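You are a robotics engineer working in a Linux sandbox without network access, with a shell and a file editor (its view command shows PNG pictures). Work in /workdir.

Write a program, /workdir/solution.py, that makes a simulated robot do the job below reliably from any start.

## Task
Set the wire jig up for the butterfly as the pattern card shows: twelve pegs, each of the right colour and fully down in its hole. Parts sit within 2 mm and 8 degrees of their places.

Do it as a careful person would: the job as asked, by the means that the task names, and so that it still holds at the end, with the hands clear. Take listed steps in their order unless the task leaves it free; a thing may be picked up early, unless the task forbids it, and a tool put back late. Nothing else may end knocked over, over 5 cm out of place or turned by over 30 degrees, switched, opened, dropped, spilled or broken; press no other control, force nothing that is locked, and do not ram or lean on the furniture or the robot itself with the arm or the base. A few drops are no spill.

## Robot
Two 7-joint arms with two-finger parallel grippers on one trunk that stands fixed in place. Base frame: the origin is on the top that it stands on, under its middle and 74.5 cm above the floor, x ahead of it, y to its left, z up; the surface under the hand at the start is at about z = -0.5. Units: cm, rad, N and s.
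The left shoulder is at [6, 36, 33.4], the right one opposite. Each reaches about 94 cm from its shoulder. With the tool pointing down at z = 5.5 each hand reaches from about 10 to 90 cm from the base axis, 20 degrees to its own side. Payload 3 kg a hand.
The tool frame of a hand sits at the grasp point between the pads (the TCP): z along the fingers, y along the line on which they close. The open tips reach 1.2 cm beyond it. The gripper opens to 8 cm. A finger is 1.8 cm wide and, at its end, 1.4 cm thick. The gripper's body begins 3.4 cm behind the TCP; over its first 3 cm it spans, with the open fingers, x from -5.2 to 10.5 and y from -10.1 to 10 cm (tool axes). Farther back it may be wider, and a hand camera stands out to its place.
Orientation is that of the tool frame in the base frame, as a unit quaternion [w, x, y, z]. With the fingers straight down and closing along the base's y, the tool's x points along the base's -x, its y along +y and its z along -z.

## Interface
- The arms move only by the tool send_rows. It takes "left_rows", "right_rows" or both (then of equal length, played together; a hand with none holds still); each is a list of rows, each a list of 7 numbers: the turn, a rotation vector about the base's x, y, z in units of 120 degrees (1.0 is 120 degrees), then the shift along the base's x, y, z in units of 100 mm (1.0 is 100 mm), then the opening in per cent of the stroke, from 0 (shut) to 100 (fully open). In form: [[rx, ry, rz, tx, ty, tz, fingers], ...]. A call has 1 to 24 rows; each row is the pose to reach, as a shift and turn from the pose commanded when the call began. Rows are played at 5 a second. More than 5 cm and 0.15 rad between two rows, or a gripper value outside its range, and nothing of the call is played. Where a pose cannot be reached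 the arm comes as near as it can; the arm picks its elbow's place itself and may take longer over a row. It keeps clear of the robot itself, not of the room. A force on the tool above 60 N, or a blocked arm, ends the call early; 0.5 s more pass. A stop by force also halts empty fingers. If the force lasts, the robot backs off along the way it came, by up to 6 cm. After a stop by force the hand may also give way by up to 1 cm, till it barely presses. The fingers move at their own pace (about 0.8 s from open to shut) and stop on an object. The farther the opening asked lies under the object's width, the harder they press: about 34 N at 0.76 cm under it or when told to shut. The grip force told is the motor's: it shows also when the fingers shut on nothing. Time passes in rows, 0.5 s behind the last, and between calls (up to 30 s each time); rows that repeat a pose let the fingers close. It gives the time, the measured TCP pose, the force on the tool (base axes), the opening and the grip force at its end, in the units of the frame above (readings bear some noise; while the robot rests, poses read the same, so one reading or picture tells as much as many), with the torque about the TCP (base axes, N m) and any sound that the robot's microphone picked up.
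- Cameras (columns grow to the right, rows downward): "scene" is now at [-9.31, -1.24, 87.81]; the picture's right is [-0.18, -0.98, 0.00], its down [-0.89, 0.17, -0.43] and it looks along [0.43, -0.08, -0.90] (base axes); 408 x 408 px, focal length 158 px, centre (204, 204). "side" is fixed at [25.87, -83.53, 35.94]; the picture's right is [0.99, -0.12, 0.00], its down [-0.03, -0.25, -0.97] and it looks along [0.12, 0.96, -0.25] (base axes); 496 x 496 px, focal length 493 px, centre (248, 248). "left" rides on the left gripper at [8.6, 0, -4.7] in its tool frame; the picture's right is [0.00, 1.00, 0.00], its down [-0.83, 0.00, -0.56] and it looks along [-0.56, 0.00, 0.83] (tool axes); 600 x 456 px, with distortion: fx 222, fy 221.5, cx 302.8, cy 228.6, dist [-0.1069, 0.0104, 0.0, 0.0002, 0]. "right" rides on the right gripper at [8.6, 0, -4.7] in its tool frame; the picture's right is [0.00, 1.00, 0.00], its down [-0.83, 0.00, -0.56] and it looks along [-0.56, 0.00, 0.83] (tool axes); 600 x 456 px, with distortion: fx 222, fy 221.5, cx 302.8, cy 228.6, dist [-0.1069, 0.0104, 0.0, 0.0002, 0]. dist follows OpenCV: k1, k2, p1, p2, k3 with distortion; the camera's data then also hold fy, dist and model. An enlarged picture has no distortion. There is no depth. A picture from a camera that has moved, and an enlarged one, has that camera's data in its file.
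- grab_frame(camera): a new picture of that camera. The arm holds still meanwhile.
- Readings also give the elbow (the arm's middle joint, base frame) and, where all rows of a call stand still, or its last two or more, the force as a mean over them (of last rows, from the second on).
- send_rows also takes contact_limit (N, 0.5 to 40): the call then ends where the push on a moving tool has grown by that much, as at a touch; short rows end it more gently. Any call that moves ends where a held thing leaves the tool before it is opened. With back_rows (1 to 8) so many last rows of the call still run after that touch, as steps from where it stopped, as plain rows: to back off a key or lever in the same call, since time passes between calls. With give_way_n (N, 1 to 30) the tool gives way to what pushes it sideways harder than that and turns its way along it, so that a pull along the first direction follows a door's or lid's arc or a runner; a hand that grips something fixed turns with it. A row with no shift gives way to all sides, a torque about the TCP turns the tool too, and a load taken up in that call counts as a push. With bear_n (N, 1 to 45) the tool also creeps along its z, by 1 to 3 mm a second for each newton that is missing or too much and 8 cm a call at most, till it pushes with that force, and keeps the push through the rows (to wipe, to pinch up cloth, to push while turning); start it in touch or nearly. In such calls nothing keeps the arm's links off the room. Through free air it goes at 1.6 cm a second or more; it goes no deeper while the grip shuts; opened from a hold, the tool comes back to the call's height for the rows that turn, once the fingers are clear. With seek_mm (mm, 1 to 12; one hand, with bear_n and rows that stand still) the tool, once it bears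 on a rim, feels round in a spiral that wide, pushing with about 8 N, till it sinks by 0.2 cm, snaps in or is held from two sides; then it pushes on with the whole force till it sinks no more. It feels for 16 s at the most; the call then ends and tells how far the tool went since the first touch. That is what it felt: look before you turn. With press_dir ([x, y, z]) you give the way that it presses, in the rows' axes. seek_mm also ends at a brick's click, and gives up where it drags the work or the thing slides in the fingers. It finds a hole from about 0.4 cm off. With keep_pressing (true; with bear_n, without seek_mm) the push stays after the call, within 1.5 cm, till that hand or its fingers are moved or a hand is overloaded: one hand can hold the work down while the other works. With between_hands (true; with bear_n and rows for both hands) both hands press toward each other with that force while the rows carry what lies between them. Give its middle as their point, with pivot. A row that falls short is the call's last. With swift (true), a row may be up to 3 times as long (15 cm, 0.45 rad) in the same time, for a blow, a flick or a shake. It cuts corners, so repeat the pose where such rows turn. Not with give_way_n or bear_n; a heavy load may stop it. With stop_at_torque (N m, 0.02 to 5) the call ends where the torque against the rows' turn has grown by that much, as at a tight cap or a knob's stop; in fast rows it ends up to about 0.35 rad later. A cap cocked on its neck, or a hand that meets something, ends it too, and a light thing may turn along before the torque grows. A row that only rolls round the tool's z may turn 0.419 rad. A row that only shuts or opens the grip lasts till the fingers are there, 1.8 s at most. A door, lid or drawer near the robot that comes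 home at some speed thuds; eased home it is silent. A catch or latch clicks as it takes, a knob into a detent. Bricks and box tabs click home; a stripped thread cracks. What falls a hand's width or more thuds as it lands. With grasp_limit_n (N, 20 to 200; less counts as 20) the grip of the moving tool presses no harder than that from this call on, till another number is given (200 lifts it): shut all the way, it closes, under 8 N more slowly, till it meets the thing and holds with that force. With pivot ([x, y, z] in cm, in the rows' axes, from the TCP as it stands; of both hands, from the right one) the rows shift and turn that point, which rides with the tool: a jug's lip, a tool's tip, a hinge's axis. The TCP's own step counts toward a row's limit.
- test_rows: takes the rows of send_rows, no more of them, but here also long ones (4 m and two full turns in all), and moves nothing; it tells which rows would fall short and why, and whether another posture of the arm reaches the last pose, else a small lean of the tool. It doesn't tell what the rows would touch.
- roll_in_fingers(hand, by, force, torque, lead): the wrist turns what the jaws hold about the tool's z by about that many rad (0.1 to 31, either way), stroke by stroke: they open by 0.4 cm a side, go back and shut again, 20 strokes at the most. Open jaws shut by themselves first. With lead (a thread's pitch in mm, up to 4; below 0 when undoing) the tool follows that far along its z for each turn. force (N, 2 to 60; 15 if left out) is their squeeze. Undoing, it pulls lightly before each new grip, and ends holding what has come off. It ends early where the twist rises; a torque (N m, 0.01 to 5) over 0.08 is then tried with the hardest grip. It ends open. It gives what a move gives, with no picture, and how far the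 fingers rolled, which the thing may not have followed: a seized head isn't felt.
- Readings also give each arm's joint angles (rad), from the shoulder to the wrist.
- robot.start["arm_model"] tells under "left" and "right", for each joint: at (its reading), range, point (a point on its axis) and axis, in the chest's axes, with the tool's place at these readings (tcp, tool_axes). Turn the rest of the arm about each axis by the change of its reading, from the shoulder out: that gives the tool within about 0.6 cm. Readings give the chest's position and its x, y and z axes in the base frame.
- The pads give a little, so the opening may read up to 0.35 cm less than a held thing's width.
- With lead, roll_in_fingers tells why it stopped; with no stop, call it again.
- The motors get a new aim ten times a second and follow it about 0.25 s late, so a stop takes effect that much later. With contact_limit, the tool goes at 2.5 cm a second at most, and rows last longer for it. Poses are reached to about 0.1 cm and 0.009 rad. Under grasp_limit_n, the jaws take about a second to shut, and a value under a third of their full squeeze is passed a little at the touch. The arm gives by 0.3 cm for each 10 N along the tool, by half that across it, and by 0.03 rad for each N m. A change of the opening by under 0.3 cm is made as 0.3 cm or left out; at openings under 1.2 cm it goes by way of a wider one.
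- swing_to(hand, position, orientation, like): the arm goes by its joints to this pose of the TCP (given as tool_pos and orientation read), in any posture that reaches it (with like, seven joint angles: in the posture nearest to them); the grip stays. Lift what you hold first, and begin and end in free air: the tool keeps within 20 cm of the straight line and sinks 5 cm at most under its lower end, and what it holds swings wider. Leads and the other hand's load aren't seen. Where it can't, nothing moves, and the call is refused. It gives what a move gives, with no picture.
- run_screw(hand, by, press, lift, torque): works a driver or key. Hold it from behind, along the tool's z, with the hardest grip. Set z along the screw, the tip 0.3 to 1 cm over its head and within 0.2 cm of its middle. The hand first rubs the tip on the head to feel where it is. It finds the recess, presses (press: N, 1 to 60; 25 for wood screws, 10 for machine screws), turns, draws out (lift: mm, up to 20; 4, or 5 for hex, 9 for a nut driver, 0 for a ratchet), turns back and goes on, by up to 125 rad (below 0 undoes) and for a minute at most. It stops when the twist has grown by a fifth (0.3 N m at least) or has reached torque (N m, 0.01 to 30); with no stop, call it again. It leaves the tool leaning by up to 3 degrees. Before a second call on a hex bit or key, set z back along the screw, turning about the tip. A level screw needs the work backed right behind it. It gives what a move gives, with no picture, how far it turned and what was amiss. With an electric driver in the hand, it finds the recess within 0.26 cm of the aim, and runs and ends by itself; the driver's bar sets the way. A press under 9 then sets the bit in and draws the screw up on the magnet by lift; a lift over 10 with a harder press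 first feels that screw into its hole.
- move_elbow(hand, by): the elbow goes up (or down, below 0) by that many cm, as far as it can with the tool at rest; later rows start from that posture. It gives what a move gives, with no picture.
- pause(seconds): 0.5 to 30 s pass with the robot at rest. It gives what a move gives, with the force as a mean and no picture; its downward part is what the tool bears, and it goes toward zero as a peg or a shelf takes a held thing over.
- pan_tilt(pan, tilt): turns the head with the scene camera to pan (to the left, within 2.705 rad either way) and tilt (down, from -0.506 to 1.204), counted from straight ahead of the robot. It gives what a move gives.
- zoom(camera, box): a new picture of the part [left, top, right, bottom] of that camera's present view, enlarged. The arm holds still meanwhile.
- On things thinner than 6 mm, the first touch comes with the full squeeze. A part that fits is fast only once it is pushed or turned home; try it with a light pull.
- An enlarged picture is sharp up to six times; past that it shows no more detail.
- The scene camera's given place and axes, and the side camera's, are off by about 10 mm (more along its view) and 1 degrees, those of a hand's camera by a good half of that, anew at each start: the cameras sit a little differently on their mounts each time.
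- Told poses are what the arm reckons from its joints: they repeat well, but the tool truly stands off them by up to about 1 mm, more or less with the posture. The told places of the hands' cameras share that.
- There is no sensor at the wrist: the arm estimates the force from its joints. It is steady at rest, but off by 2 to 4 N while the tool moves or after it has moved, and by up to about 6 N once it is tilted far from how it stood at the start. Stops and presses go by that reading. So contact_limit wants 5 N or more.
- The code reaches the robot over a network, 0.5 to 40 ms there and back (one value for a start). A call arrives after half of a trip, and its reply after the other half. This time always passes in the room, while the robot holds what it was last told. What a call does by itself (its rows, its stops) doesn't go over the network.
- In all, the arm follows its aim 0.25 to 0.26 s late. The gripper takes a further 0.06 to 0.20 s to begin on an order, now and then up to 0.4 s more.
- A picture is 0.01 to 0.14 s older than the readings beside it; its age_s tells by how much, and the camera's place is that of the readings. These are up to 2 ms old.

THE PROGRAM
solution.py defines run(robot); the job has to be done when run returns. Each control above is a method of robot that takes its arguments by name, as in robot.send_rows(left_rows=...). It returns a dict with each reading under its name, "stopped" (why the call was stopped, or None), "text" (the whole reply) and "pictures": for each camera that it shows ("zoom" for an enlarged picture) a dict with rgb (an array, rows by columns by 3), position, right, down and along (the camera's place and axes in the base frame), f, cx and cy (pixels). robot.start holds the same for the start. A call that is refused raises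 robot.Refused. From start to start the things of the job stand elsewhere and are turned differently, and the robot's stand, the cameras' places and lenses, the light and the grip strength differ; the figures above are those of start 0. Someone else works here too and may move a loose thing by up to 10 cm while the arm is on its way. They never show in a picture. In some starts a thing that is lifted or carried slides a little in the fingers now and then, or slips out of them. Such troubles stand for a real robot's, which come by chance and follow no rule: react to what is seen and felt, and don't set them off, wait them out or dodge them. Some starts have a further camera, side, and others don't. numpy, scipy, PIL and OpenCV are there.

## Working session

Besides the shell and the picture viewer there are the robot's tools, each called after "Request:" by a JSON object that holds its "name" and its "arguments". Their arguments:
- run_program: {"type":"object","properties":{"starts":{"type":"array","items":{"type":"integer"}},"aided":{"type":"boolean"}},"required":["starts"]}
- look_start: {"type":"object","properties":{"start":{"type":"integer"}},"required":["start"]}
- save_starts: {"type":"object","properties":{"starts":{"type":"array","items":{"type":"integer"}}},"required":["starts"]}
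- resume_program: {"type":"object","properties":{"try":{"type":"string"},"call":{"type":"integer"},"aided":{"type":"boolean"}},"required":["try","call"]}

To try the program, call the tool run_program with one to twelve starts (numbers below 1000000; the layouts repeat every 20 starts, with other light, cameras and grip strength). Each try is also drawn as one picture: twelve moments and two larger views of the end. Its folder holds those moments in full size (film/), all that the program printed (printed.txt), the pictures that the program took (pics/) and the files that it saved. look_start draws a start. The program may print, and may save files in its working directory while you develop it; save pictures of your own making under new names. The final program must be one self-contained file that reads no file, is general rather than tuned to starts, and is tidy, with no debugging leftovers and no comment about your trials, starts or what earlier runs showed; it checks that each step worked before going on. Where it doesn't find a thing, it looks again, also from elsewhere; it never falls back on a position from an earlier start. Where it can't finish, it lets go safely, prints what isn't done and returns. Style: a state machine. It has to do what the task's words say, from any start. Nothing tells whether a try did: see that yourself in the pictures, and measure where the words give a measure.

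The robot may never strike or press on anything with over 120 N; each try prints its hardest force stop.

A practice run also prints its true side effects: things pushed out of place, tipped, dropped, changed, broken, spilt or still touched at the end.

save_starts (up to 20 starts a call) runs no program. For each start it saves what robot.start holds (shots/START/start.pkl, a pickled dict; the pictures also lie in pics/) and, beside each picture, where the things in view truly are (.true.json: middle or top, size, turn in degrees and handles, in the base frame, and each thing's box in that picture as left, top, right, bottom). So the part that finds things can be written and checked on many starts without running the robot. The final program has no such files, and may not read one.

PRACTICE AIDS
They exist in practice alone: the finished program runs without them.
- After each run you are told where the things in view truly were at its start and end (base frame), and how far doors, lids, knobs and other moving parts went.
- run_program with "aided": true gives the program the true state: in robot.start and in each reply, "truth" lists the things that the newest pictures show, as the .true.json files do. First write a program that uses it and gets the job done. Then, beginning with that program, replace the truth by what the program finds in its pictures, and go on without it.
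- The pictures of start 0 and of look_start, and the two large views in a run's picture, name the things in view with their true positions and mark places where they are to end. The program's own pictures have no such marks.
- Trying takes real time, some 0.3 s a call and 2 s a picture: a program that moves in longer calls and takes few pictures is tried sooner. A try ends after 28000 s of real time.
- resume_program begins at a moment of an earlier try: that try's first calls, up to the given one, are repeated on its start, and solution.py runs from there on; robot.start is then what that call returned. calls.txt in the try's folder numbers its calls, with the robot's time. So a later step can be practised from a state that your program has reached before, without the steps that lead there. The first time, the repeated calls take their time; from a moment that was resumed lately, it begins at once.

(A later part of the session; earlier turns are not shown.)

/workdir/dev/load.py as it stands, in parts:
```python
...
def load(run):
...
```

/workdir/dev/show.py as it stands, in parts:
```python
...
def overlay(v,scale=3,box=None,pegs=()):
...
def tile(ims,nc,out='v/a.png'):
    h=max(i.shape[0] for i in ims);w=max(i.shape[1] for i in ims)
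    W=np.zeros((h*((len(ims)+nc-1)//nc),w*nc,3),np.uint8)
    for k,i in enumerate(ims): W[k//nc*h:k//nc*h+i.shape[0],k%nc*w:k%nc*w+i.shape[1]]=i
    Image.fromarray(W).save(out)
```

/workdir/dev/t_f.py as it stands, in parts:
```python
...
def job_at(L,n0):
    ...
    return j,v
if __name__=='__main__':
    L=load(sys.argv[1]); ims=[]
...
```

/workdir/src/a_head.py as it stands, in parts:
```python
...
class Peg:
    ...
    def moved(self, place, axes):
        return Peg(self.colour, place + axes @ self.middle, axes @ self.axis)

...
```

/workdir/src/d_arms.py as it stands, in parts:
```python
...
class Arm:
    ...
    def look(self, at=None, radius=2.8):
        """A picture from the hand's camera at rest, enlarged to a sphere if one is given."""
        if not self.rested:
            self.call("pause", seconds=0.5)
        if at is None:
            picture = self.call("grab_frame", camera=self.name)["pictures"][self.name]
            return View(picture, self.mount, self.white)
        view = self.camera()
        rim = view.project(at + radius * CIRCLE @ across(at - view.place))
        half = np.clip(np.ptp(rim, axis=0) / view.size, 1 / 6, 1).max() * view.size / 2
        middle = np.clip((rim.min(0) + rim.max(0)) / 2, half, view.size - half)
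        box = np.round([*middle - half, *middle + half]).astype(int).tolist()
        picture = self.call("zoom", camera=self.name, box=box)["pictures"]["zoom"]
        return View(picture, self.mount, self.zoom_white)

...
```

Request:
{"name": "run_program", "arguments": {"starts": [16,8,3,9,14,5], "aided": true}}

```text
start 16: the program ran to its end; ended at 448 s after 534 calls; force stops 0; side effects: none; picture: runs/011_start16/film.png
truly, at the start (base frame, cm): wire jig middle [29.7, -2.7, 1.1], turned -97.0 degrees; blue jig peg middle [27.8, 13.7, 2.3], turned -97.0 degrees; blue jig peg middle [28.8, -18.8, 2.3], turned -97.0 degrees; red jig peg middle [32.6, 13.1, 2.3], turned -97.0 degrees; red jig peg middle [28.2, -23.6, 2.3], turned -97.0 degrees; green jig peg middle [37.4, 12.6, 2.3], turned -97.0 degrees; green jig peg middle [33.0, -24.2, 2.3], turned -97.0 degrees; green jig peg middle [29.7, 22.7, 0.9], turned -8.0 degrees; green jig peg middle [24.0, -18.3, 2.3], turned -97.0 degrees; yellow jig peg middle [37.9, 17.3, 2.3], turned -97.0 degrees; yellow jig peg middle [23.4, -23.0, 2.3], turned -97.0 degrees; yellow jig peg middle [33.2, 17.9, 2.3], turned -97.0 degrees; yellow jig peg middle [33.5, -19.4, 2.3], turned -97.0 degrees; pattern card middle [53.3, -10.2, 12.6], turned -100.0 degrees; peg block middle [28.5, -21.2, 1.0], turned -97.0 degrees; peg block middle [32.9, 15.5, 1.0], turned -97.0 degrees
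truly, at the end (base frame, cm): wire jig middle [29.7, -2.7, 1.1], turned -97.0 degrees; blue jig peg middle [34.4, 2.8, 2.5], turned -97.0 degrees; blue jig peg middle [32.9, -9.1, 2.5], turned -97.0 degrees; red jig peg middle [26.2, 1.7, 2.5], turned -97.0 degrees; red jig peg middle [25.2, -6.2, 2.5], turned -97.0 degrees; green jig peg middle [30.6, 5.2, 2.5], turned -97.0 degrees; green jig peg middle [27.7, -2.5, 2.5], turned -97.0 degrees; green jig peg middle [28.7, -10.7, 2.5], turned 35.0 degrees; green jig peg middle [31.6, -3.0, 2.5], turned -97.0 degrees; yellow jig peg middle [35.9, -1.4, 2.5], turned -98.0 degrees; yellow jig peg middle [35.4, -5.4, 2.5], turned -97.0 degrees; yellow jig peg middle [24.7, 6.0, 2.5], turned -97.0 degrees; yellow jig peg middle [22.8, -10.0, 2.5], turned -98.0 degrees
534 All pegs are set as the card shows.

start 8: the program ran to its end; ended at 1867 s after 2253 calls; force stops 0; side effects: none; picture: runs/011_start8/film.png
truly, at the start (base frame, cm): wire jig middle [27.1, -1.2, 1.2], turned -103.0 degrees; blue jig peg middle [24.4, -17.1, 2.4], turned -103.0 degrees; red jig peg middle [31.6, 14.3, 2.4], turned -103.0 degrees; red jig peg middle [23.4, -21.8, 2.4], turned -103.0 degrees; green jig peg middle [36.3, 13.2, 2.4], turned -103.0 degrees; green jig peg middle [28.0, -22.8, 2.4], turned -103.0 degrees; green jig peg middle [29.8, 22.5, 1.9], turned -109.0 degrees; green jig peg middle [19.8, -16.0, 2.4], turned -103.0 degrees; yellow jig peg middle [37.4, 17.9, 2.4], turned -103.0 degrees; yellow jig peg middle [18.3, -24.9, 0.9], turned -12.0 degrees; yellow jig peg middle [32.7, 19.0, 2.4], turned -103.0 degrees; yellow jig peg middle [29.1, -18.1, 2.4], turned -103.0 degrees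; pattern card middle [53.2, 4.2, 12.7], turned -108.0 degrees; peg block middle [23.9, -19.4, 1.1], turned -103.0 degrees; peg block middle [32.2, 16.6, 1.1], turned -103.0 degrees; wire jig board middle [27.1, -1.2, -0.1], turned -103.0 degrees
truly, at the end (base frame, cm): wire jig middle [26.7, -1.9, 1.2], turned -106.0 degrees; blue jig peg middle [32.2, 2.8, 2.6], turned 138.0 degrees; blue jig peg middle [29.0, -8.8, 2.6], turned -103.0 degrees; red jig peg middle [23.9, 3.0, 2.6], turned -105.0 degrees; red jig peg middle [21.8, -4.7, 2.6], turned -95.0 degrees; green jig peg middle [28.7, -2.4, 2.6], turned -90.0 degrees; green jig peg middle [24.8, -1.4, 2.6], turned -105.0 degrees; green jig peg middle [28.8, 5.8, 2.6], turned -112.0 degrees; green jig peg middle [24.6, -9.6, 2.6], turned -105.0 degrees; yellow jig peg middle [33.0, -1.6, 2.6], turned -116.0 degrees; yellow jig peg middle [18.8, -8.0, 2.6], turned -48.0 degrees; yellow jig peg middle [23.1, 7.4, 2.6], turned -101.0 degrees; yellow jig peg middle [32.0, -5.5, 2.6], turned -102.0 degrees
520 VERIFY: the peg does not stand in hole D6
666 INSERT: something is in the way above hole D7
785 INSPECT: the yellow peg is not where it was seen
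964 VERIFY: the peg does not stand in hole D6
1108 INSERT: the jig is not where it was seen
2252 Not done: yellow peg in D7, yellow peg in F7

start 3: the program ran to its end; ended at 397 s after 505 calls; force stops 0; side effects: none; picture: runs/011_start3/film.png
truly, at the start (base frame, cm): wire jig middle [29.4, 2.4, 1.2], turned -173.0 degrees; blue jig peg middle [20.6, 17.1, 1.6], turned 103.0 degrees; blue jig peg middle [36.2, -13.0, 2.5], turned -78.0 degrees; red jig peg middle [29.6, 18.5, 2.5], turned -78.0 degrees; red jig peg middle [37.2, -17.7, 2.5], turned -78.0 degrees; green jig peg middle [34.3, 19.5, 2.5], turned -78.0 degrees; green jig peg middle [41.9, -16.7, 2.5], turned -78.0 degrees; green jig peg middle [23.9, 22.3, 2.5], turned -78.0 degrees; green jig peg middle [31.5, -14.0, 2.5], turned -78.0 degrees; yellow jig peg middle [33.3, 24.2, 2.5], turned -78.0 degrees; yellow jig peg middle [32.5, -18.6, 2.5], turned -78.0 degrees; yellow jig peg middle [28.6, 23.2, 2.5], turned -78.0 degrees; yellow jig peg middle [40.9, -12.0, 2.5], turned -78.0 degrees; pattern card middle [54.5, 12.6, 12.8], turned -75.0 degrees; peg block middle [36.7, -15.3, 1.1], turned -78.0 degrees; wire jig board middle [31.9, 2.6, -0.1], turned -78.0 degrees
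truly, at the end (base frame, cm): wire jig middle [29.4, 2.4, 1.2], turned -173.0 degrees; blue jig peg middle [35.8, -0.9, 3.8], turned -170.0 degrees; blue jig peg middle [23.9, -2.3, 2.7], turned -78.0 degrees; red jig peg middle [32.9, 6.8, 2.7], turned -78.0 degrees; red jig peg middle [24.9, 5.9, 2.7], turned -79.0 degrees; green jig peg middle [29.1, 4.4, 2.7], turned -79.0 degrees; green jig peg middle [21.4, 1.4, 2.7], turned -78.0 degrees; green jig peg middle [37.3, 3.3, 2.7], turned -79.0 degrees; green jig peg middle [29.6, 0.4, 2.7], turned -78.0 degrees; yellow jig peg middle [20.7, 7.4, 2.7], turned -79.0 degrees; yellow jig peg middle [32.1, -3.3, 2.7], turned -78.0 degrees; yellow jig peg middle [36.6, 9.3, 2.7], turned -79.0 degrees; yellow jig peg middle [28.1, -3.8, 2.7], turned -78.0 degrees
505 All pegs are set as the card shows.

start 9: the program ran to its end; ended at 218 s after 598 calls; force stops 0; side effects: jig blue0 is still touched; picture: runs/011_start9/film.png
truly, at the start (base frame, cm): wire jig middle [33.9, -6.5, 1.2], turned -92.0 degrees; blue jig peg middle [28.3, 6.1, 1.5], turned -6.0 degrees; blue jig peg middle [32.7, -22.1, 2.5], turned -91.0 degrees; red jig peg middle [33.1, 10.1, 2.5], turned -91.0 degrees; red jig peg middle [32.7, -26.9, 2.5], turned -91.0 degrees; green jig peg middle [37.9, 10.0, 2.5], turned -91.0 degrees; green jig peg middle [37.5, -27.0, 2.5], turned -91.0 degrees; green jig peg middle [28.4, 14.9, 2.5], turned -91.0 degrees; green jig peg middle [27.9, -22.1, 2.5], turned -91.0 degrees; yellow jig peg middle [38.0, 14.8, 2.5], turned -91.0 degrees; yellow jig peg middle [27.9, -26.9, 2.5], turned -91.0 degrees; yellow jig peg middle [33.2, 14.9, 2.5], turned -91.0 degrees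; yellow jig peg middle [37.5, -22.2, 2.5], turned -91.0 degrees; pattern card middle [57.6, 4.3, 12.8], turned -86.0 degrees; peg block middle [33.1, 12.5, 1.1], turned -91.0 degrees; peg block middle [32.7, -24.5, 1.1], turned -91.0 degrees
truly, at the end (base frame, cm): wire jig middle [33.9, -6.5, 1.2], turned -92.0 degrees; blue jig peg middle [42.7, -33.0, 57.4], turned 90.0 degrees; blue jig peg middle [32.7, -22.1, 2.5], turned -91.0 degrees; red jig peg middle [30.1, -2.3, 2.7], turned -90.0 degrees; red jig peg middle [32.7, -26.9, 2.5], turned -91.0 degrees; green jig peg middle [35.9, -6.6, 2.7], turned -91.0 degrees; green jig peg middle [37.5, -26.9, 2.5], turned -91.0 degrees; green jig peg middle [34.2, 1.5, 2.7], turned -91.0 degrees; green jig peg middle [27.9, -22.0, 2.5], turned -91.0 degrees; yellow jig peg middle [28.2, 1.7, 2.7], turned -41.0 degrees; yellow jig peg middle [27.9, -26.8, 2.5], turned -91.0 degrees; yellow jig peg middle [40.0, -4.7, 2.7], turned -91.0 degrees; yellow jig peg middle [37.5, -22.1, 2.5], turned -91.0 degrees
278 HAND_OVER: the right hand finds no free way
287 FIND_JIG: the right hand finds no free way
296 FIND_JIG: the right hand finds no free way
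305 FIND_JIG: the right hand finds no free way
314 FIND_JIG: the right hand finds no free way
323 FIND_JIG: the right hand finds no free way
332 FIND_JIG: the right hand finds no free way
341 FIND_JIG: the right hand finds no free way
350 FIND_JIG: the right hand finds no free way
359 FIND_JIG: the right hand finds no free way
368 FIND_JIG: the right hand finds no free way
377 FIND_JIG: the right hand finds no free way
386 FIND_JIG: the right hand finds no free way
395 FIND_JIG: the right hand finds no free way
404 FIND_JIG: the right hand finds no free way
413 FIND_JIG: the right hand finds no free way
422 FIND_JIG: the right hand finds no free way
431 FIND_JIG: the right hand finds no free way
440 FIND_JIG: the right hand finds no free way
449 FIND_JIG: the right hand finds no free way
458 FIND_JIG: the right hand finds no free way
467 FIND_JIG: the right hand finds no free way
476 FIND_JIG: the right hand finds no free way
485 FIND_JIG: the right hand finds no free way
494 FIND_JIG: the right hand finds no free way
503 FIND_JIG: the right hand finds no free way
512 FIND_JIG: the right hand finds no free way
521 FIND_JIG: the right hand finds no free way
530 FIND_JIG: the right hand finds no free way
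539 FIND_JIG: the right hand finds no free way
598 Not done: blue peg in B6, blue peg in H6, red peg in G2, green peg in E3, green peg in I4, yellow peg in F7, yellow peg in I1

start 14: the program ran to its end; ended at 912 s after 1077 calls; force stops 0; side effects: none; picture: runs/011_start14/film.png
truly, at the start (base frame, cm): wire jig middle [26.1, 3.1, 0.9], turned -172.0 degrees; blue jig peg middle [18.7, 20.1, 1.7], turned -129.0 degrees; blue jig peg middle [27.1, -12.6, 2.2], turned -95.0 degrees; red jig peg middle [29.3, 15.3, 1.0], turned 175.0 degrees; red jig peg middle [26.7, -17.4, 2.2], turned -95.0 degrees; green jig peg middle [34.7, 19.0, 2.2], turned -95.0 degrees; green jig peg middle [31.5, -17.8, 2.2], turned -95.0 degrees; green jig peg middle [25.5, 24.7, 2.2], turned -95.0 degrees; green jig peg middle [22.3, -12.2, 2.2], turned -95.0 degrees; yellow jig peg middle [35.1, 23.8, 2.2], turned -95.0 degrees; yellow jig peg middle [21.9, -17.0, 2.2], turned -95.0 degrees; yellow jig peg middle [30.3, 24.2, 2.2], turned -95.0 degrees; yellow jig peg middle [31.9, -13.0, 2.2], turned -95.0 degrees; pattern card middle [53.4, -4.6, 12.5], turned -97.0 degrees; peg block middle [30.1, 21.8, 0.8], turned -95.0 degrees; peg block middle [26.9, -15.0, 0.8], turned -95.0 degrees
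truly, at the end (base frame, cm): wire jig middle [26.1, 3.1, 0.9], turned -172.0 degrees; blue jig peg middle [32.6, 0.0, 2.4], turned -128.0 degrees; blue jig peg middle [20.7, -1.7, 2.4], turned -95.0 degrees; red jig peg middle [14.6, 17.7, 0.2], turned 82.0 degrees; red jig peg middle [29.5, 7.6, 2.4], turned -95.0 degrees; green jig peg middle [25.8, 5.1, 2.4], turned -96.0 degrees; green jig peg middle [18.1, 2.0, 2.4], turned -96.0 degrees; green jig peg middle [34.0, 4.3, 2.4], turned -105.0 degrees; green jig peg middle [26.3, 1.1, 2.4], turned -95.0 degrees; yellow jig peg middle [17.3, 8.0, 2.4], turned -97.0 degrees; yellow jig peg middle [28.9, -2.5, 2.4], turned -97.0 degrees; yellow jig peg middle [33.2, 10.2, 2.4], turned -96.0 degrees; yellow jig peg middle [25.0, -3.1, 2.4], turned -97.0 degrees
514 INSERT: the red peg has slipped out of the fingers
583 GRIP: the fingers met something on the way to the red peg
621 GRIP: the fingers met something on the way to the red peg
750 GRIP: there is no room to take the red peg
791 GRIP: there is no room to take the red peg
825 GRIP: there is no room to take the red peg
862 GRIP: there is no room to take the red peg
898 GRIP: there is no room to take the red peg
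1077 Not done: red peg in G2

start 5: the program ran to its end; ended at 657 s after 978 calls; force stops 0; side effects: none; picture: runs/011_start5/film.png
truly, at the start (base frame, cm): wire jig middle [25.4, 7.7, 1.6], turned -87.0 degrees; blue jig peg middle [16.8, 22.5, 2.0], turned 93.0 degrees; blue jig peg middle [27.1, -8.4, 2.9], turned -87.0 degrees; red jig peg middle [25.6, 23.8, 2.9], turned -87.0 degrees; red jig peg middle [27.3, -13.2, 2.9], turned -87.0 degrees; green jig peg middle [30.4, 24.0, 2.9], turned -87.0 degrees; green jig peg middle [32.1, -13.0, 2.9], turned -87.0 degrees; green jig peg middle [20.6, 28.4, 2.9], turned -87.0 degrees; green jig peg middle [22.3, -8.6, 2.9], turned -87.0 degrees; yellow jig peg middle [30.2, 28.8, 2.9], turned -87.0 degrees; yellow jig peg middle [22.5, -13.4, 2.9], turned -87.0 degrees; yellow jig peg middle [25.4, 28.6, 2.9], turned -87.0 degrees; yellow jig peg middle [31.9, -8.2, 2.9], turned -87.0 degrees; pattern card middle [49.5, 20.2, 13.2], turned -88.0 degrees; peg block middle [25.5, 26.2, 1.5], turned -87.0 degrees; peg block middle [27.2, -10.8, 1.5], turned -87.0 degrees
truly, at the end (base frame, cm): wire jig middle [25.4, 7.7, 1.6], turned -87.0 degrees; blue jig peg middle [16.8, 22.5, 2.0], turned 93.0 degrees; blue jig peg middle [29.6, 1.9, 3.1], turned -88.0 degrees; red jig peg middle [21.2, 11.4, 3.1], turned -87.0 degrees; red jig peg middle [21.5, 3.5, 3.1], turned -87.0 degrees; green jig peg middle [27.3, 7.7, 3.1], turned -88.0 degrees; green jig peg middle [23.3, 7.6, 3.1], turned -88.0 degrees; green jig peg middle [25.0, 15.6, 3.1], turned 164.0 degrees; green jig peg middle [25.7, -0.3, 3.1], turned -87.0 degrees; yellow jig peg middle [31.2, 9.9, 3.1],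 turned -88.0 degrees; yellow jig peg middle [31.4, 5.9, 3.1], turned -87.0 degrees; yellow jig peg middle [19.0, 15.4, 3.1], turned -87.0 degrees; yellow jig peg middle [19.7, -0.6, 3.1], turned -88.0 degrees
179 GRIP: the right hand did not get to its place
380 GRIP: there is no room to take the blue peg
403 INSPECT: there is no room to take the yellow peg
662 GRIP: there is no room to take the blue peg
711 INSPECT: there is no room to take the blue peg
760 INSPECT: there is no room to take the blue peg
952 GRIP: there is no room to take the blue peg
977 Not done: blue peg in B6
```

```bash
cd /workdir && cat > dev/tr.sh <<'E'
#!/bin/sh
# tr.sh run from to
sed 's/np.float64//g; s/array//g' /workdir/runs/$1/trace.txt | awk -v a=$2 -v b=$3 '$1>=a && $1<=b' | grep -v CHOOSE | cut -c1-170
E
chmod +x dev/tr.sh; grep -n "HAND_OVER\|LAY_DOWN" runs/011_start{3,16}/trace.txt; dev/tr.sh 011_start3 0 999 | grep -A32 "peg blue" | head -45;  dev/tr.sh 011_start3 480 999
```

```text
runs/011_start3/trace.txt:124:268 HAND_OVER right t 201.8
runs/011_start16/trace.txt:125:266 HAND_OVER right t 204.3
260    peg blue [19.58 16.91  1.58] err [-1.02 -0.19 -0.02] tilt 90/90 [-0.98 -0.22  0.  ] [1. 1.]
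260 GRIP right t 195.6
261    grasp [19.05 16.79  1.98] 13 2.5 3.5 0
264    feel False [-0.01  0.05 -0.04] [ 0.1 -1.1  0.1]
267    hold [0.82 0.82 0.  ] [-1.09 -0.    0.35] [19.57 16.97  1.58] err [-1.03 -0.23 -0.02] tilt 90/90
268 HAND_OVER right t 201.8
277    hold [0.67 0.72 0.01] [-1.09 -0.    0.35] [ 27.67 -10.13  18.  ] err [-0.43 -0.93 -0.  ] tilt 90/91
278    feel False [0.06 0.01 0.03] [-0.5 -1.4 -1.3]
281    hold [0.47 0.7  0.04] [-1.09 -0.    0.35] [29.45 -6.52 18.01] err [-0.45 -0.92  0.01] tilt 90/90
282    feel False [0.02 0.   0.01] [-0.4 -0.2 -0.1]
288 INSERT left t 227.4
289    seat B6 [35.85 -0.88  4.55] 0
294    jig [29.34  2.46  2.13] -173.56
295    hold [ 0.52  0.57 -0.02] [0.03 0.   1.29] [35.84 -0.92  6.65] err [-0.06 -0.02 -1.05] tilt 0/179
296    feel False [-0.03  0.03  0.01] [-0.4 -0.1 -1.3]
297    feel True [0.01 0.   0.7 ] [-0.3  2.8 -0.2]
298 VERIFY left t 240.3
301    set True ('B6', ([0.08, 0.02, 0.  ]), [(0.93)])
301 INSPECT left t 242.2
302    grasp [ 31.58 -14.01   3.55] 0 1.6 2.6 0.0
311    peg green [ 31.53 -13.9    2.45] err [ 0.03  0.   -0.05] tilt 0/0 [ 0.  0. -1.] [0.95 0.93]
311 GRIP left t 249.4
312    grasp [ 31.53 -13.9    3.65] 0 1.6 2.6 0.0
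315    feel False [ 0.03 -0.03 -0.02] [-0.1 -0.3  0.3]
320    hold [ 0.55  0.55 -0.  ] [-0.02  0.    0.62] [ 31.51 -13.92   2.47] err [ 0.11 -0.02 -0.03] tilt 0/0
321 INSERT left t 256.3
322    seat E5 [29.54  0.47  3.85] 0
326    jig [29.34  2.4   2.2 ] -173.59
327    hold [0.63 0.67 0.02] [-0.02  0.    0.62] [29.57  0.46  6.68] err [ 0.07 -0.04 -0.02] tilt 0/0
328    feel False [ 0.05  0.01 -0.05] [-1.8 -1.7  0.2]
329    feel True [ 0.11 -0.02  0.52] [-0.3 -0.4  0.3]
330 VERIFY left t 264.7
333    set True ('E5', ([0.02, 0.04, 0.  ]), [(1.0)])
--
373    peg blue [ 36.14 -12.91   2.51] err [-0.06  0.09  0.01] tilt 0/0 [ 0.  0. -1.] [0.98 0.98]
373 GRIP left t 294.2
374    grasp [ 36.14 -12.91   3.71] 0 2.5 3.5 0.0
377    feel False [ 0.03  0.01 -0.07] [ 1.4 -0.9 -0.7]
382    hold [0.48 0.57 0.04] [ 0.04 -0.    0.57] [ 36.13 -12.91   2.54] err [-0.07 -0.01  0.04] tilt 0/0
383 INSERT left t 301.1
384    seat H6 [23.9  -2.22  3.85] 0
388    jig [29.35  2.38  2.2 ] -173.61
389    hold [0.53 0.62 0.02] [ 0.04 -0.    0.57] [23.89 -2.19  6.71] err [-0.01  0.01  0.01] tilt 0/0
390    feel False [0.02 0.01 0.02] [-0.8 -1.  -0.5]
391    feel True [ 0.01 -0.05  0.54] [-0.7  1.1  1. ]
481    jig [29.35  2.37  2.2 ] -173.58
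482    hold [0.58 0.67 0.02] [0.02 0.   0.73] [21.44  1.49  6.77] err [ 0.04 -0.01 -0.03] tilt 0/0
483    feel False [-0.01  0.01 -0.04] [ 0.3  0.3 -0.7]
484    feel True [ 0.03 -0.03  0.54] [-0.3  0.1  1.9]
485 VERIFY left t 380.1
488    set True ('I4', ([0.02, 0.02, 0.  ]), [(1.0)])
488 SURVEY left t 382.0
503    jig [29.42  2.39  2.19] -173.59
503    set True ('B6', ([-0.  ,  0.11, -0.04]), [(0.67), (0.78), (0.67)])
503    set True ('H6', ([-0.02,  0.08, -0.02]), [(0.93), (0.68), (0.75)])
503    set True ('C2', ([ 0.01,  0.12, -0.12]), [(0.85), (0.8), (0.63)])
503    set True ('G2', ([-0.03,  0.08, -0.01]), [(0.75), (0.83), (0.78)])
503    set True ('A4', ([ 0.02,  0.11, -0.02]), [(0.63), (0.75), (0.6)])
503    set True ('E5', ([-0.04,  0.11, -0.05]), [(0.92), (1.0), (0.67)])
503    set True ('E3', ([-0.05,  0.1 , -0.06]), [(0.92), (0.82), (0.65)])
503    set True ('I4', ([-0.06,  0.09,  0.  ]), [(0.93), (0.73), (0.77)])
503    set True ('A1', ([-0.  ,  0.11, -0.13]), [(0.53), (0.67), (0.58)])
503    set True ('D7', ([-0.06,  0.07, -0.09]), [(1.0), (0.73), (0.52)])
503    set True ('F7', ([-0.04,  0.04, -0.02]), [(0.85), (0.57), (0.72)])
503    set True ('I1', ([-0.04,  0.06,  0.07]), [(0.68), (0.53), (0.65)])
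503    filled 12 loose 0
503 FINISH left t 389.7
503 RECOVER left t 389.7
505 !! All pegs are set as the card shows.
```

View /workdir/runs/011_start3/film.png

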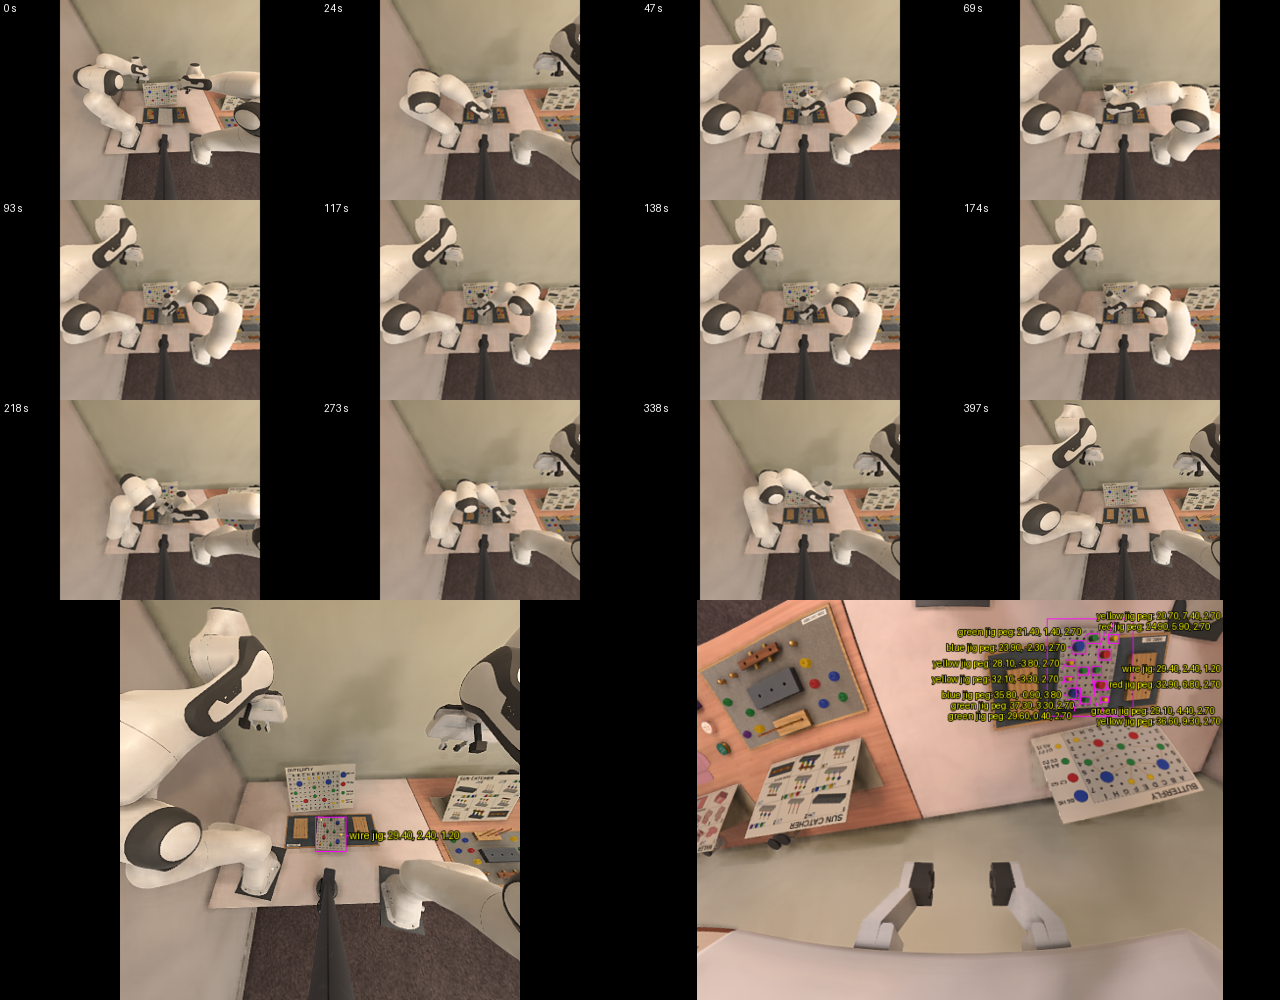

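```bash
cd /workdir && cat > dev/t_i.py <<'E'
# show zooms/frames of a run between calls a and b, with overlays of believed peg
exec(open('/workdir/dev/t_f.py').read().split("if __name__")[0])
L=load('runs/'+sys.argv[1]); rs=[tuple(map(int,x.split('-'))) for x in sys.argv[2:]]; ims=[]
for e in L:
    if any(r[0]<=e[0]<=r[-1] for r in rs) and e[2] in('zoom','grab_frame'):
        j,v=job_at(L,e[0]); im=overlay(v,1,None,[j.arm.held.moved(*j.arm.frame)] if j.arm.held else [j.peg] if j.peg else []) if os.environ.get('O') else v.picture['rgb'].copy()
        cv2.putText(im,f'{e[0]} {e[1]} {e[3]["camera"]}',(5,20),0,0.6,(255,255,0),2); ims.append(im)
tile(ims,3)
E
python3 dev/t_i.py 011_start3 253-301
```

```text
(no output)
```

View /workdir/v/a.png

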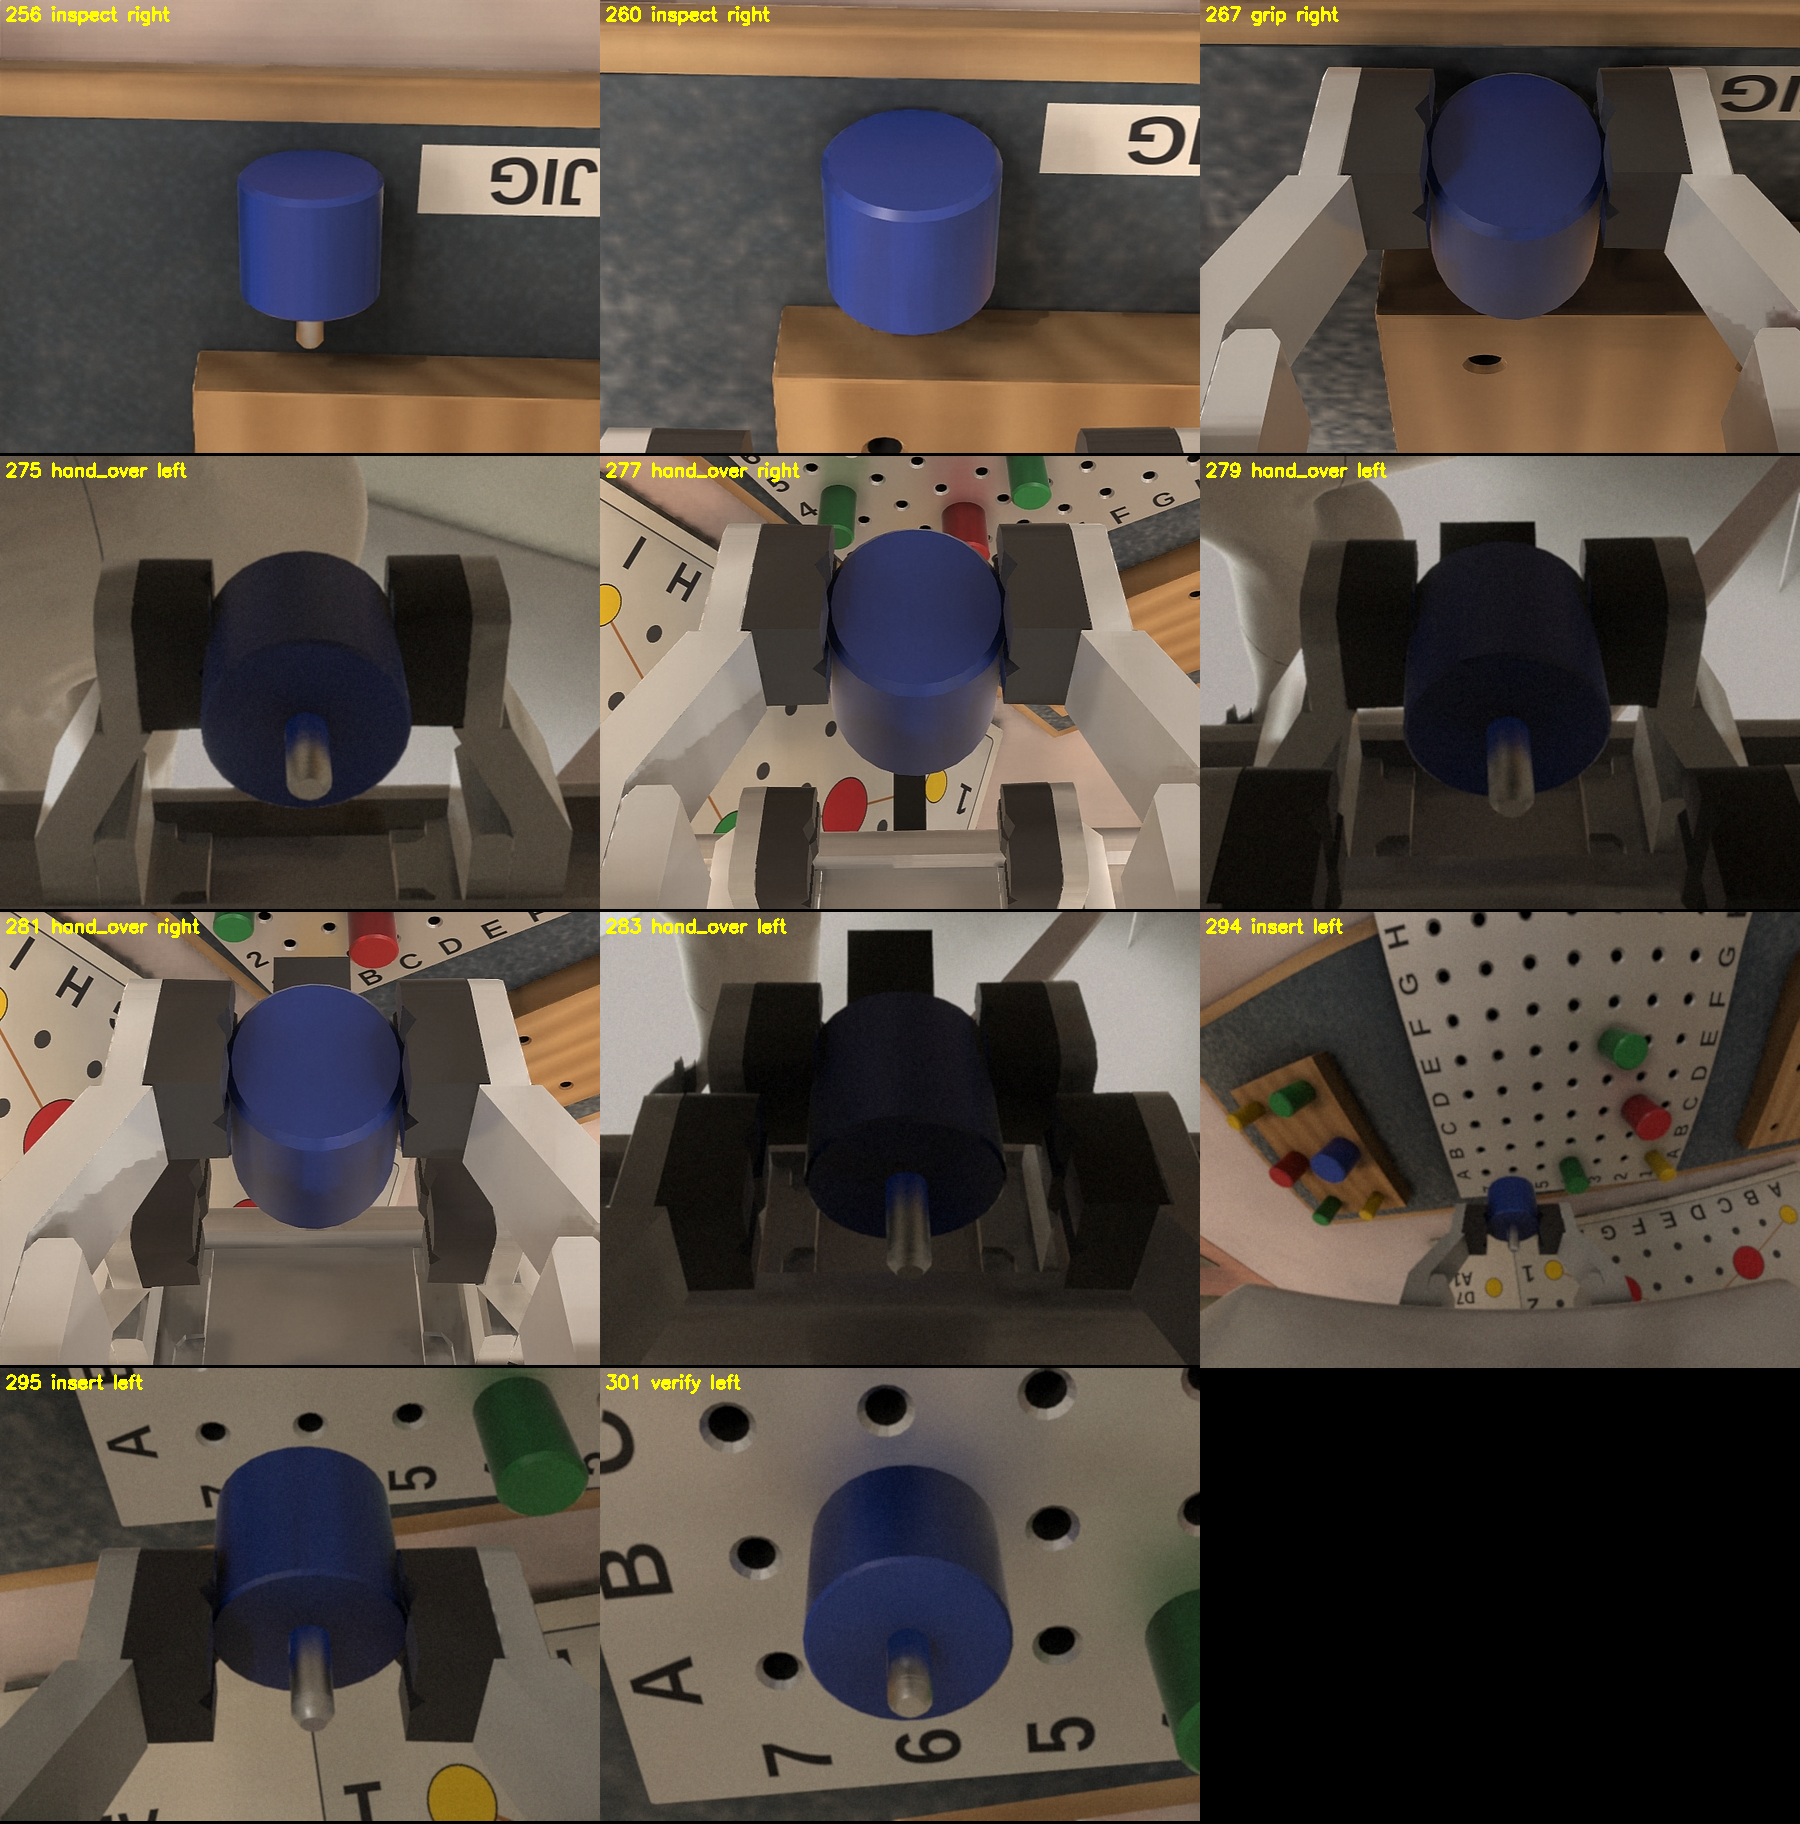

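```bash
cd /workdir && dev/tr.sh 011_start8 90 530 | grep -v "feel False\|jig \[\|GRIP\|VERIFY left\|VERIFY right" | cut -c1-150 | awk '$1>=430 || /INSPECT|HAND|LAY/' 
```

```text
92 INSPECT right t 67.2
123 INSPECT right t 93.9
154 INSPECT right t 116.9
185 INSPECT right t 139.3
216 INSPECT right t 162.0
247 INSPECT right t 184.7
281 INSPECT left t 213.3
313 INSPECT left t 238.0
344 INSPECT left t 261.7
375 INSPECT left t 284.1
407 INSPECT left t 314.3
432    hold [0.72 0.88 0.06] [0.05 0.   0.54] [32.43 -4.55  6.67] err [ 0.03 -0.05 -0.03] tilt 0/0
434    feel True [0.05 0.   0.53] [-1.1 -0.1  1.4]
438    set True ('F7', ([ 0.01, -0.02,  0.  ]), [(0.82)])
438 INSPECT left t 337.8
439    grasp [ 18.13 -25.36   2.02] -103 1.2 2.2 0.45
447    peg yellow [ 18.3  -24.88   1.09] err [-0.    0.02  0.19] tilt 99/90 [0.21 0.97 0.16] [0.93 0.95]
448    grasp [ 18.41 -24.35   1.92] -102 1.2 2.2 0
454    hold [0.48 0.6  0.06] [-1.08 -0.    0.95] [ 18.36 -24.89   1.09] err [-0.04  0.01  0.19] tilt 99/90
455 HAND_OVER left t 351.3
464    hold [0.48 0.5  0.06] [-1.08 -0.    0.95] [26.67 10.17 20.19] err [-0.03 -0.03  0.29] tilt 99/90
468    hold [0.47 0.47 0.02] [-1.08 -0.    0.95] [28.39  6.52 20.17] err [-0.01 -0.08  0.27] tilt 99/90
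475 INSERT right t 377.8
476    seat D6 [31.42 -0.26  4.59] -10
482    hold [ 0.68  0.77 -0.07] [-0.06 -0.    1.34] [31.31 -0.2   6.66] err [ 0.21 -0.1  -0.04] tilt 0/9
484    feel True [ 0.09 -0.01  1.68] [ 1.3 -1.5  2.4]
486 INSERT right t 395.5
487    seat D6 [31.37 -0.29  4.48] -10
492    hold [ 0.65  0.68 -0.07] [-0.06 -0.    1.34] [31.26 -0.24  6.55] err [ 0.16 -0.14 -0.05] tilt 0/9
494    feel True [-0.02 -0.01  1.67] [ 0.7 -1.4  2.5]
496 INSERT right t 407.9
497    seat D6 [31.37 -0.33  4.48] -10
502    hold [ 0.7   0.8  -0.09] [-0.06 -0.    1.34] [31.25 -0.28  6.61] err [ 0.25 -0.08 -0.09] tilt 0/11
504    feel True [-0.09  0.06  1.67] [-0.1 -1.6  3.6]
506 INSERT right t 431.1
507    seat D6 [31.37 -0.32  4.47] -10
513    hold [ 0.72  0.7  -0.37] [-0.12 -0.    1.71] [31.25 -0.26  6.22] err [ 0.45 -0.16 -0.48] tilt 0/23
515    feel True [0.01 0.04 1.16] [ 0.9 -2.1  2.5]
520    set False ('D6', ([-0.44, -0.27,  0.  ]), [(0.48)])
520 !! VERIFY: the peg does not stand in hole D6
520 RECOVER right t 457.3
520 FIND_JIG right t 457.3
525 READ_CARD right t 461.7
529 SURVEY right t 464.1
```

```bash
cd /workdir && dev/tr.sh 011_start14 90 630 | grep -v "feel False\|jig \[\|VERIFY left\|VERIFY right\|set True" | cut -c1-160 | awk '$1>=455 || /HAND|LAY|peg red|peg blue/'; grep -h "hold" runs/011_start*/trace.txt | sed 's/[][]/ /g' | awk '$5>0.08||$5<-0.08||$4<0.4' | cut -c1-150 | head -40
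```

```text
101    peg blue [18.8  20.07  1.62] err [ 0.1  -0.03 -0.08] tilt 0/0 [ 0.  0. -1.] [1.   0.98]
260    peg red [29.42 15.23  0.97] err [ 0.12 -0.07 -0.03] tilt 90/90 [0.08 1.   0.  ] [1.   0.97]
271 HAND_OVER right t 204.3
271 LAY_DOWN right t 204.3
353    peg red [ 26.72 -17.41   2.15] err [ 0.02 -0.01 -0.05] tilt 0/0 [ 0.  0. -1.] [0.95 1.  ]
384    peg blue [ 27.12 -12.62   2.15] err [ 0.02 -0.02 -0.05] tilt 0/0 [ 0.  0. -1.] [0.97 0.97]
455    hold [0.67 0.67 0.  ] [-0.02  0.    0.69] [ 31.9  -13.09   2.18] err [-0.    0.01 -0.02] tilt 0/0
456 INSERT left t 360.9
457    seat F7 [24.89 -3.16  3.66] 0
462    hold [0.5  0.58 0.03] [-0.02  0.    0.69] [24.89 -3.21  7.56] err [-0.01 -0.01  0.06] tilt 0/0
464    feel True [ 0.02 -0.02  0.57] [0.9 0.7 1.3]
468 INSPECT left t 372.1
469    grasp [43.32 33.21  0.55] 45 2.0 3.0 0
477    peg red [43.55 33.59  0.15] err [-0.05 -0.01 -0.05] tilt 84/90 [-0.71 -0.7  -0.1 ] [0.77 0.77]
477 GRIP left t 377.7
478    grasp [43.16 33.21  0.49] 45 2.0 3.0 0
484    hold [ 0.55  0.   -1.11] [-1.06 -0.01  1.41] [43.54 33.6  -0.97] err [-0.06 -0.   -1.17] tilt 84/90
485 HAND_OVER left t 385.4
494    hold [0.42 0.4  0.08] [-1.06 -0.01  1.41] [27.71 10.18 17.88] err [ 0.01 -0.02 -1.22] tilt 84/90
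498    hold [0.3  0.33 0.03] [-1.06 -0.01  1.41] [29.39  6.51 17.84] err [-0.01  0.01 -1.16] tilt 84/90
505 INSERT right t 410.7
508    seat G2 [21.51  6.5   4.31] 10
514 !! INSERT: the red peg has slipped out of the fingers
514 RECOVER right t 418.4
515 FIND_JIG right t 419.4
520 READ_CARD right t 424.4
524 SURVEY right t 426.7
539    filled 11 loose 3
539       red [30.95 -1.73  2.83] err [-0.45  0.87  0.03] tilt 90/90
539       yellow [ 44.78 -17.46   4.12] err [ 15.88 -14.96   1.72] tilt 42/0
539       yellow [ 45.36 -11.53   3.21] err [16.46 -9.03  0.81] tilt 55/0
542 INSPECT left t 443.3
543    grasp [30.95 -1.73  3.23] 27 3.3000000000000003 4.300000000000001 0.65
552    peg red [31.46 -2.6   2.74] err [ 0.06  0.   -0.06] tilt 90/90 [ 0.42 -0.91  0.  ] [0.97 0.83]
552 GRIP left t 449.3
556    grasp [31.09 -2.76  3.14] 385 3.3000000000000003 4.300000000000001 0.69
562    hold [0.53 0.78 0.06] [-0.39  0.51  0.4 ] [31.46 -2.61  2.75] err [ 0.06 -0.01 -0.05] tilt 90/89
563 LAY_DOWN left t 456.3
567    feel True [ 0.04 -0.05  0.24] [-0.4  0.  -0.1]
569 INSPECT left t 468.5
570    grasp [ 29.35 -29.91   0.55] -45 2.0 3.0 0
579    peg red [ 30.14 -30.55  -0.41] err [ 0.24 -0.25 -0.61] tilt 72/90 [-0.68  0.67 -0.3 ] [0.65 0.75]
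579 GRIP left t 476.2
580    grasp [ 30.52 -30.92   0.15] -44 2.0 3.0 0.45
583    feel True [0.03 0.01 0.3 ] [ 0.4 -0.1  0.3]
583 !! GRIP: the fingers met something on the way to the red peg
583 RECOVER left t 480.9
584 FIND_JIG left t 481.8
588 READ_CARD left t 485.1
592 SURVEY left t 487.6
608    filled 11 loose 1
608       red [ 30.61 -31.31  -1.2 ] err [ 0.71 -1.01 -1.4 ] tilt 0/90
608 INSPECT left t 495.7
609    grasp [ 30.61 -31.31  -0.  ] 0 2.0 3.0 0.0
617    peg red [ 30.04 -30.31  -0.11] err [ 0.14 -0.01 -0.31] tilt 83/90 [-0.66  0.74 -0.12] [0.6 0.8]
617 GRIP left t 504.5
618    grasp [ 29.68 -29.9    0.23] -48 2.0 3.0 0
621    feel True [0.04 0.03 0.2 ] [1.3 0.3 1.6]
621 !! GRIP: the fingers met something on the way to the red peg
621 RECOVER left t 509.9
622 FIND_JIG left t 510.8
626 READ_CARD left t 514.1
630 SURVEY left t 516.4
484    hold   0.55  0.   -1.11   -1.06 -0.01  1.41   43.54 33.6  -0.97  err  -0.06 -0.   -1.17  tilt 84/90
498    hold  0.3  0.33 0.03   -1.06 -0.01  1.41   29.39  6.51 17.84  err  -0.01  0.01 -1.16  tilt 84/90
663    hold  0.   0.   1.67   -1.06 -0.   -1.3     29.97 -30.32   1.69  err   0.07 -0.12  1.49  tilt 83/90
673    hold   0.    0.5  -1.48   -1.05 -0.01  0.17   27.67 10.15 16.4   err  -0.03 -0.05 -0.    tilt 82/90
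677    hold   0.32  0.55 -0.21   -1.05 -0.01  0.38   29.45  6.5  17.66  err   0.05 -0.1  -0.14  tilt 83/90
724    hold  0.23 0.27 0.16   0.07 0.   1.12   21.64  6.47  6.52  err  -0.56 -0.03  0.02  tilt 0/28
293    hold   0.27  0.53 -0.12   -0.02 -0.    1.53    28.85 -10.64   6.69  err   0.05 -0.04 -0.01  tilt 0/6
307    hold  0.42 0.77 0.09   0.03 0.   0.59   25.15 -9.05  6.57  err  -0.05 -0.05 -0.03  tilt 0/0
369    hold   0.28  0.8  -0.45   0.01 0.   1.11   29.5  -7.95  6.22  err   0.   -0.05  0.12  tilt 0/0
502    hold   0.7   0.8  -0.09   -0.06 -0.    1.34   31.25 -0.28  6.61  err   0.25 -0.08 -0.09  tilt 0/11
513    hold   0.72  0.7  -0.37   -0.12 -0.    1.71   31.25 -0.26  6.22  err   0.45 -0.16 -0.48  tilt 0/23
645    hold  0.5  0.78 0.16   -0.02  0.    1.12   19.2  -7.8   6.75  err   0.1  -0.1   0.05  tilt 0/7
927    hold  0.67 0.6  0.57   -1.11 -0.    0.05    34.71 -28.28   0.6   err   0.01 -0.08  0.5   tilt 85/90
939    hold   0.45  0.77 -0.52   -1.11 -0.    0.58   26.75 10.06 19.34  err  -0.05 -0.04  0.04  tilt 85/90
1250    hold  0.7  0.82 0.1    0.05 0.   0.58   23.22  7.5   6.71  err   0.02 -0.1  -0.09  tilt 0/0
1763    hold  0.68 0.75 0.12   -0.02 -0.    0.55   23.13  7.41  6.75  err   0.03 -0.09  0.05  tilt 0/1
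234    hold  0.67 0.47 0.14   -0.02  0.    0.51   37.94 15.    2.62  err  -0.06  0.1   0.12  tilt 0/1
241    hold   0.58  0.73 -0.09   -0.02  0.    0.51   28.19  1.74  6.68  err  -0.01  0.04  0.08  tilt 0/0
268    hold  0.28 0.6  0.26   -1.09 -0.    0.3    28.27  6.33  1.79  err  -0.03  0.23  0.29  tilt 98/90
```

```bash
cd /workdir && O=1 python3 dev/t_i.py 011_start14 470-484 524-539 570-579
```

```text
(no output)
```

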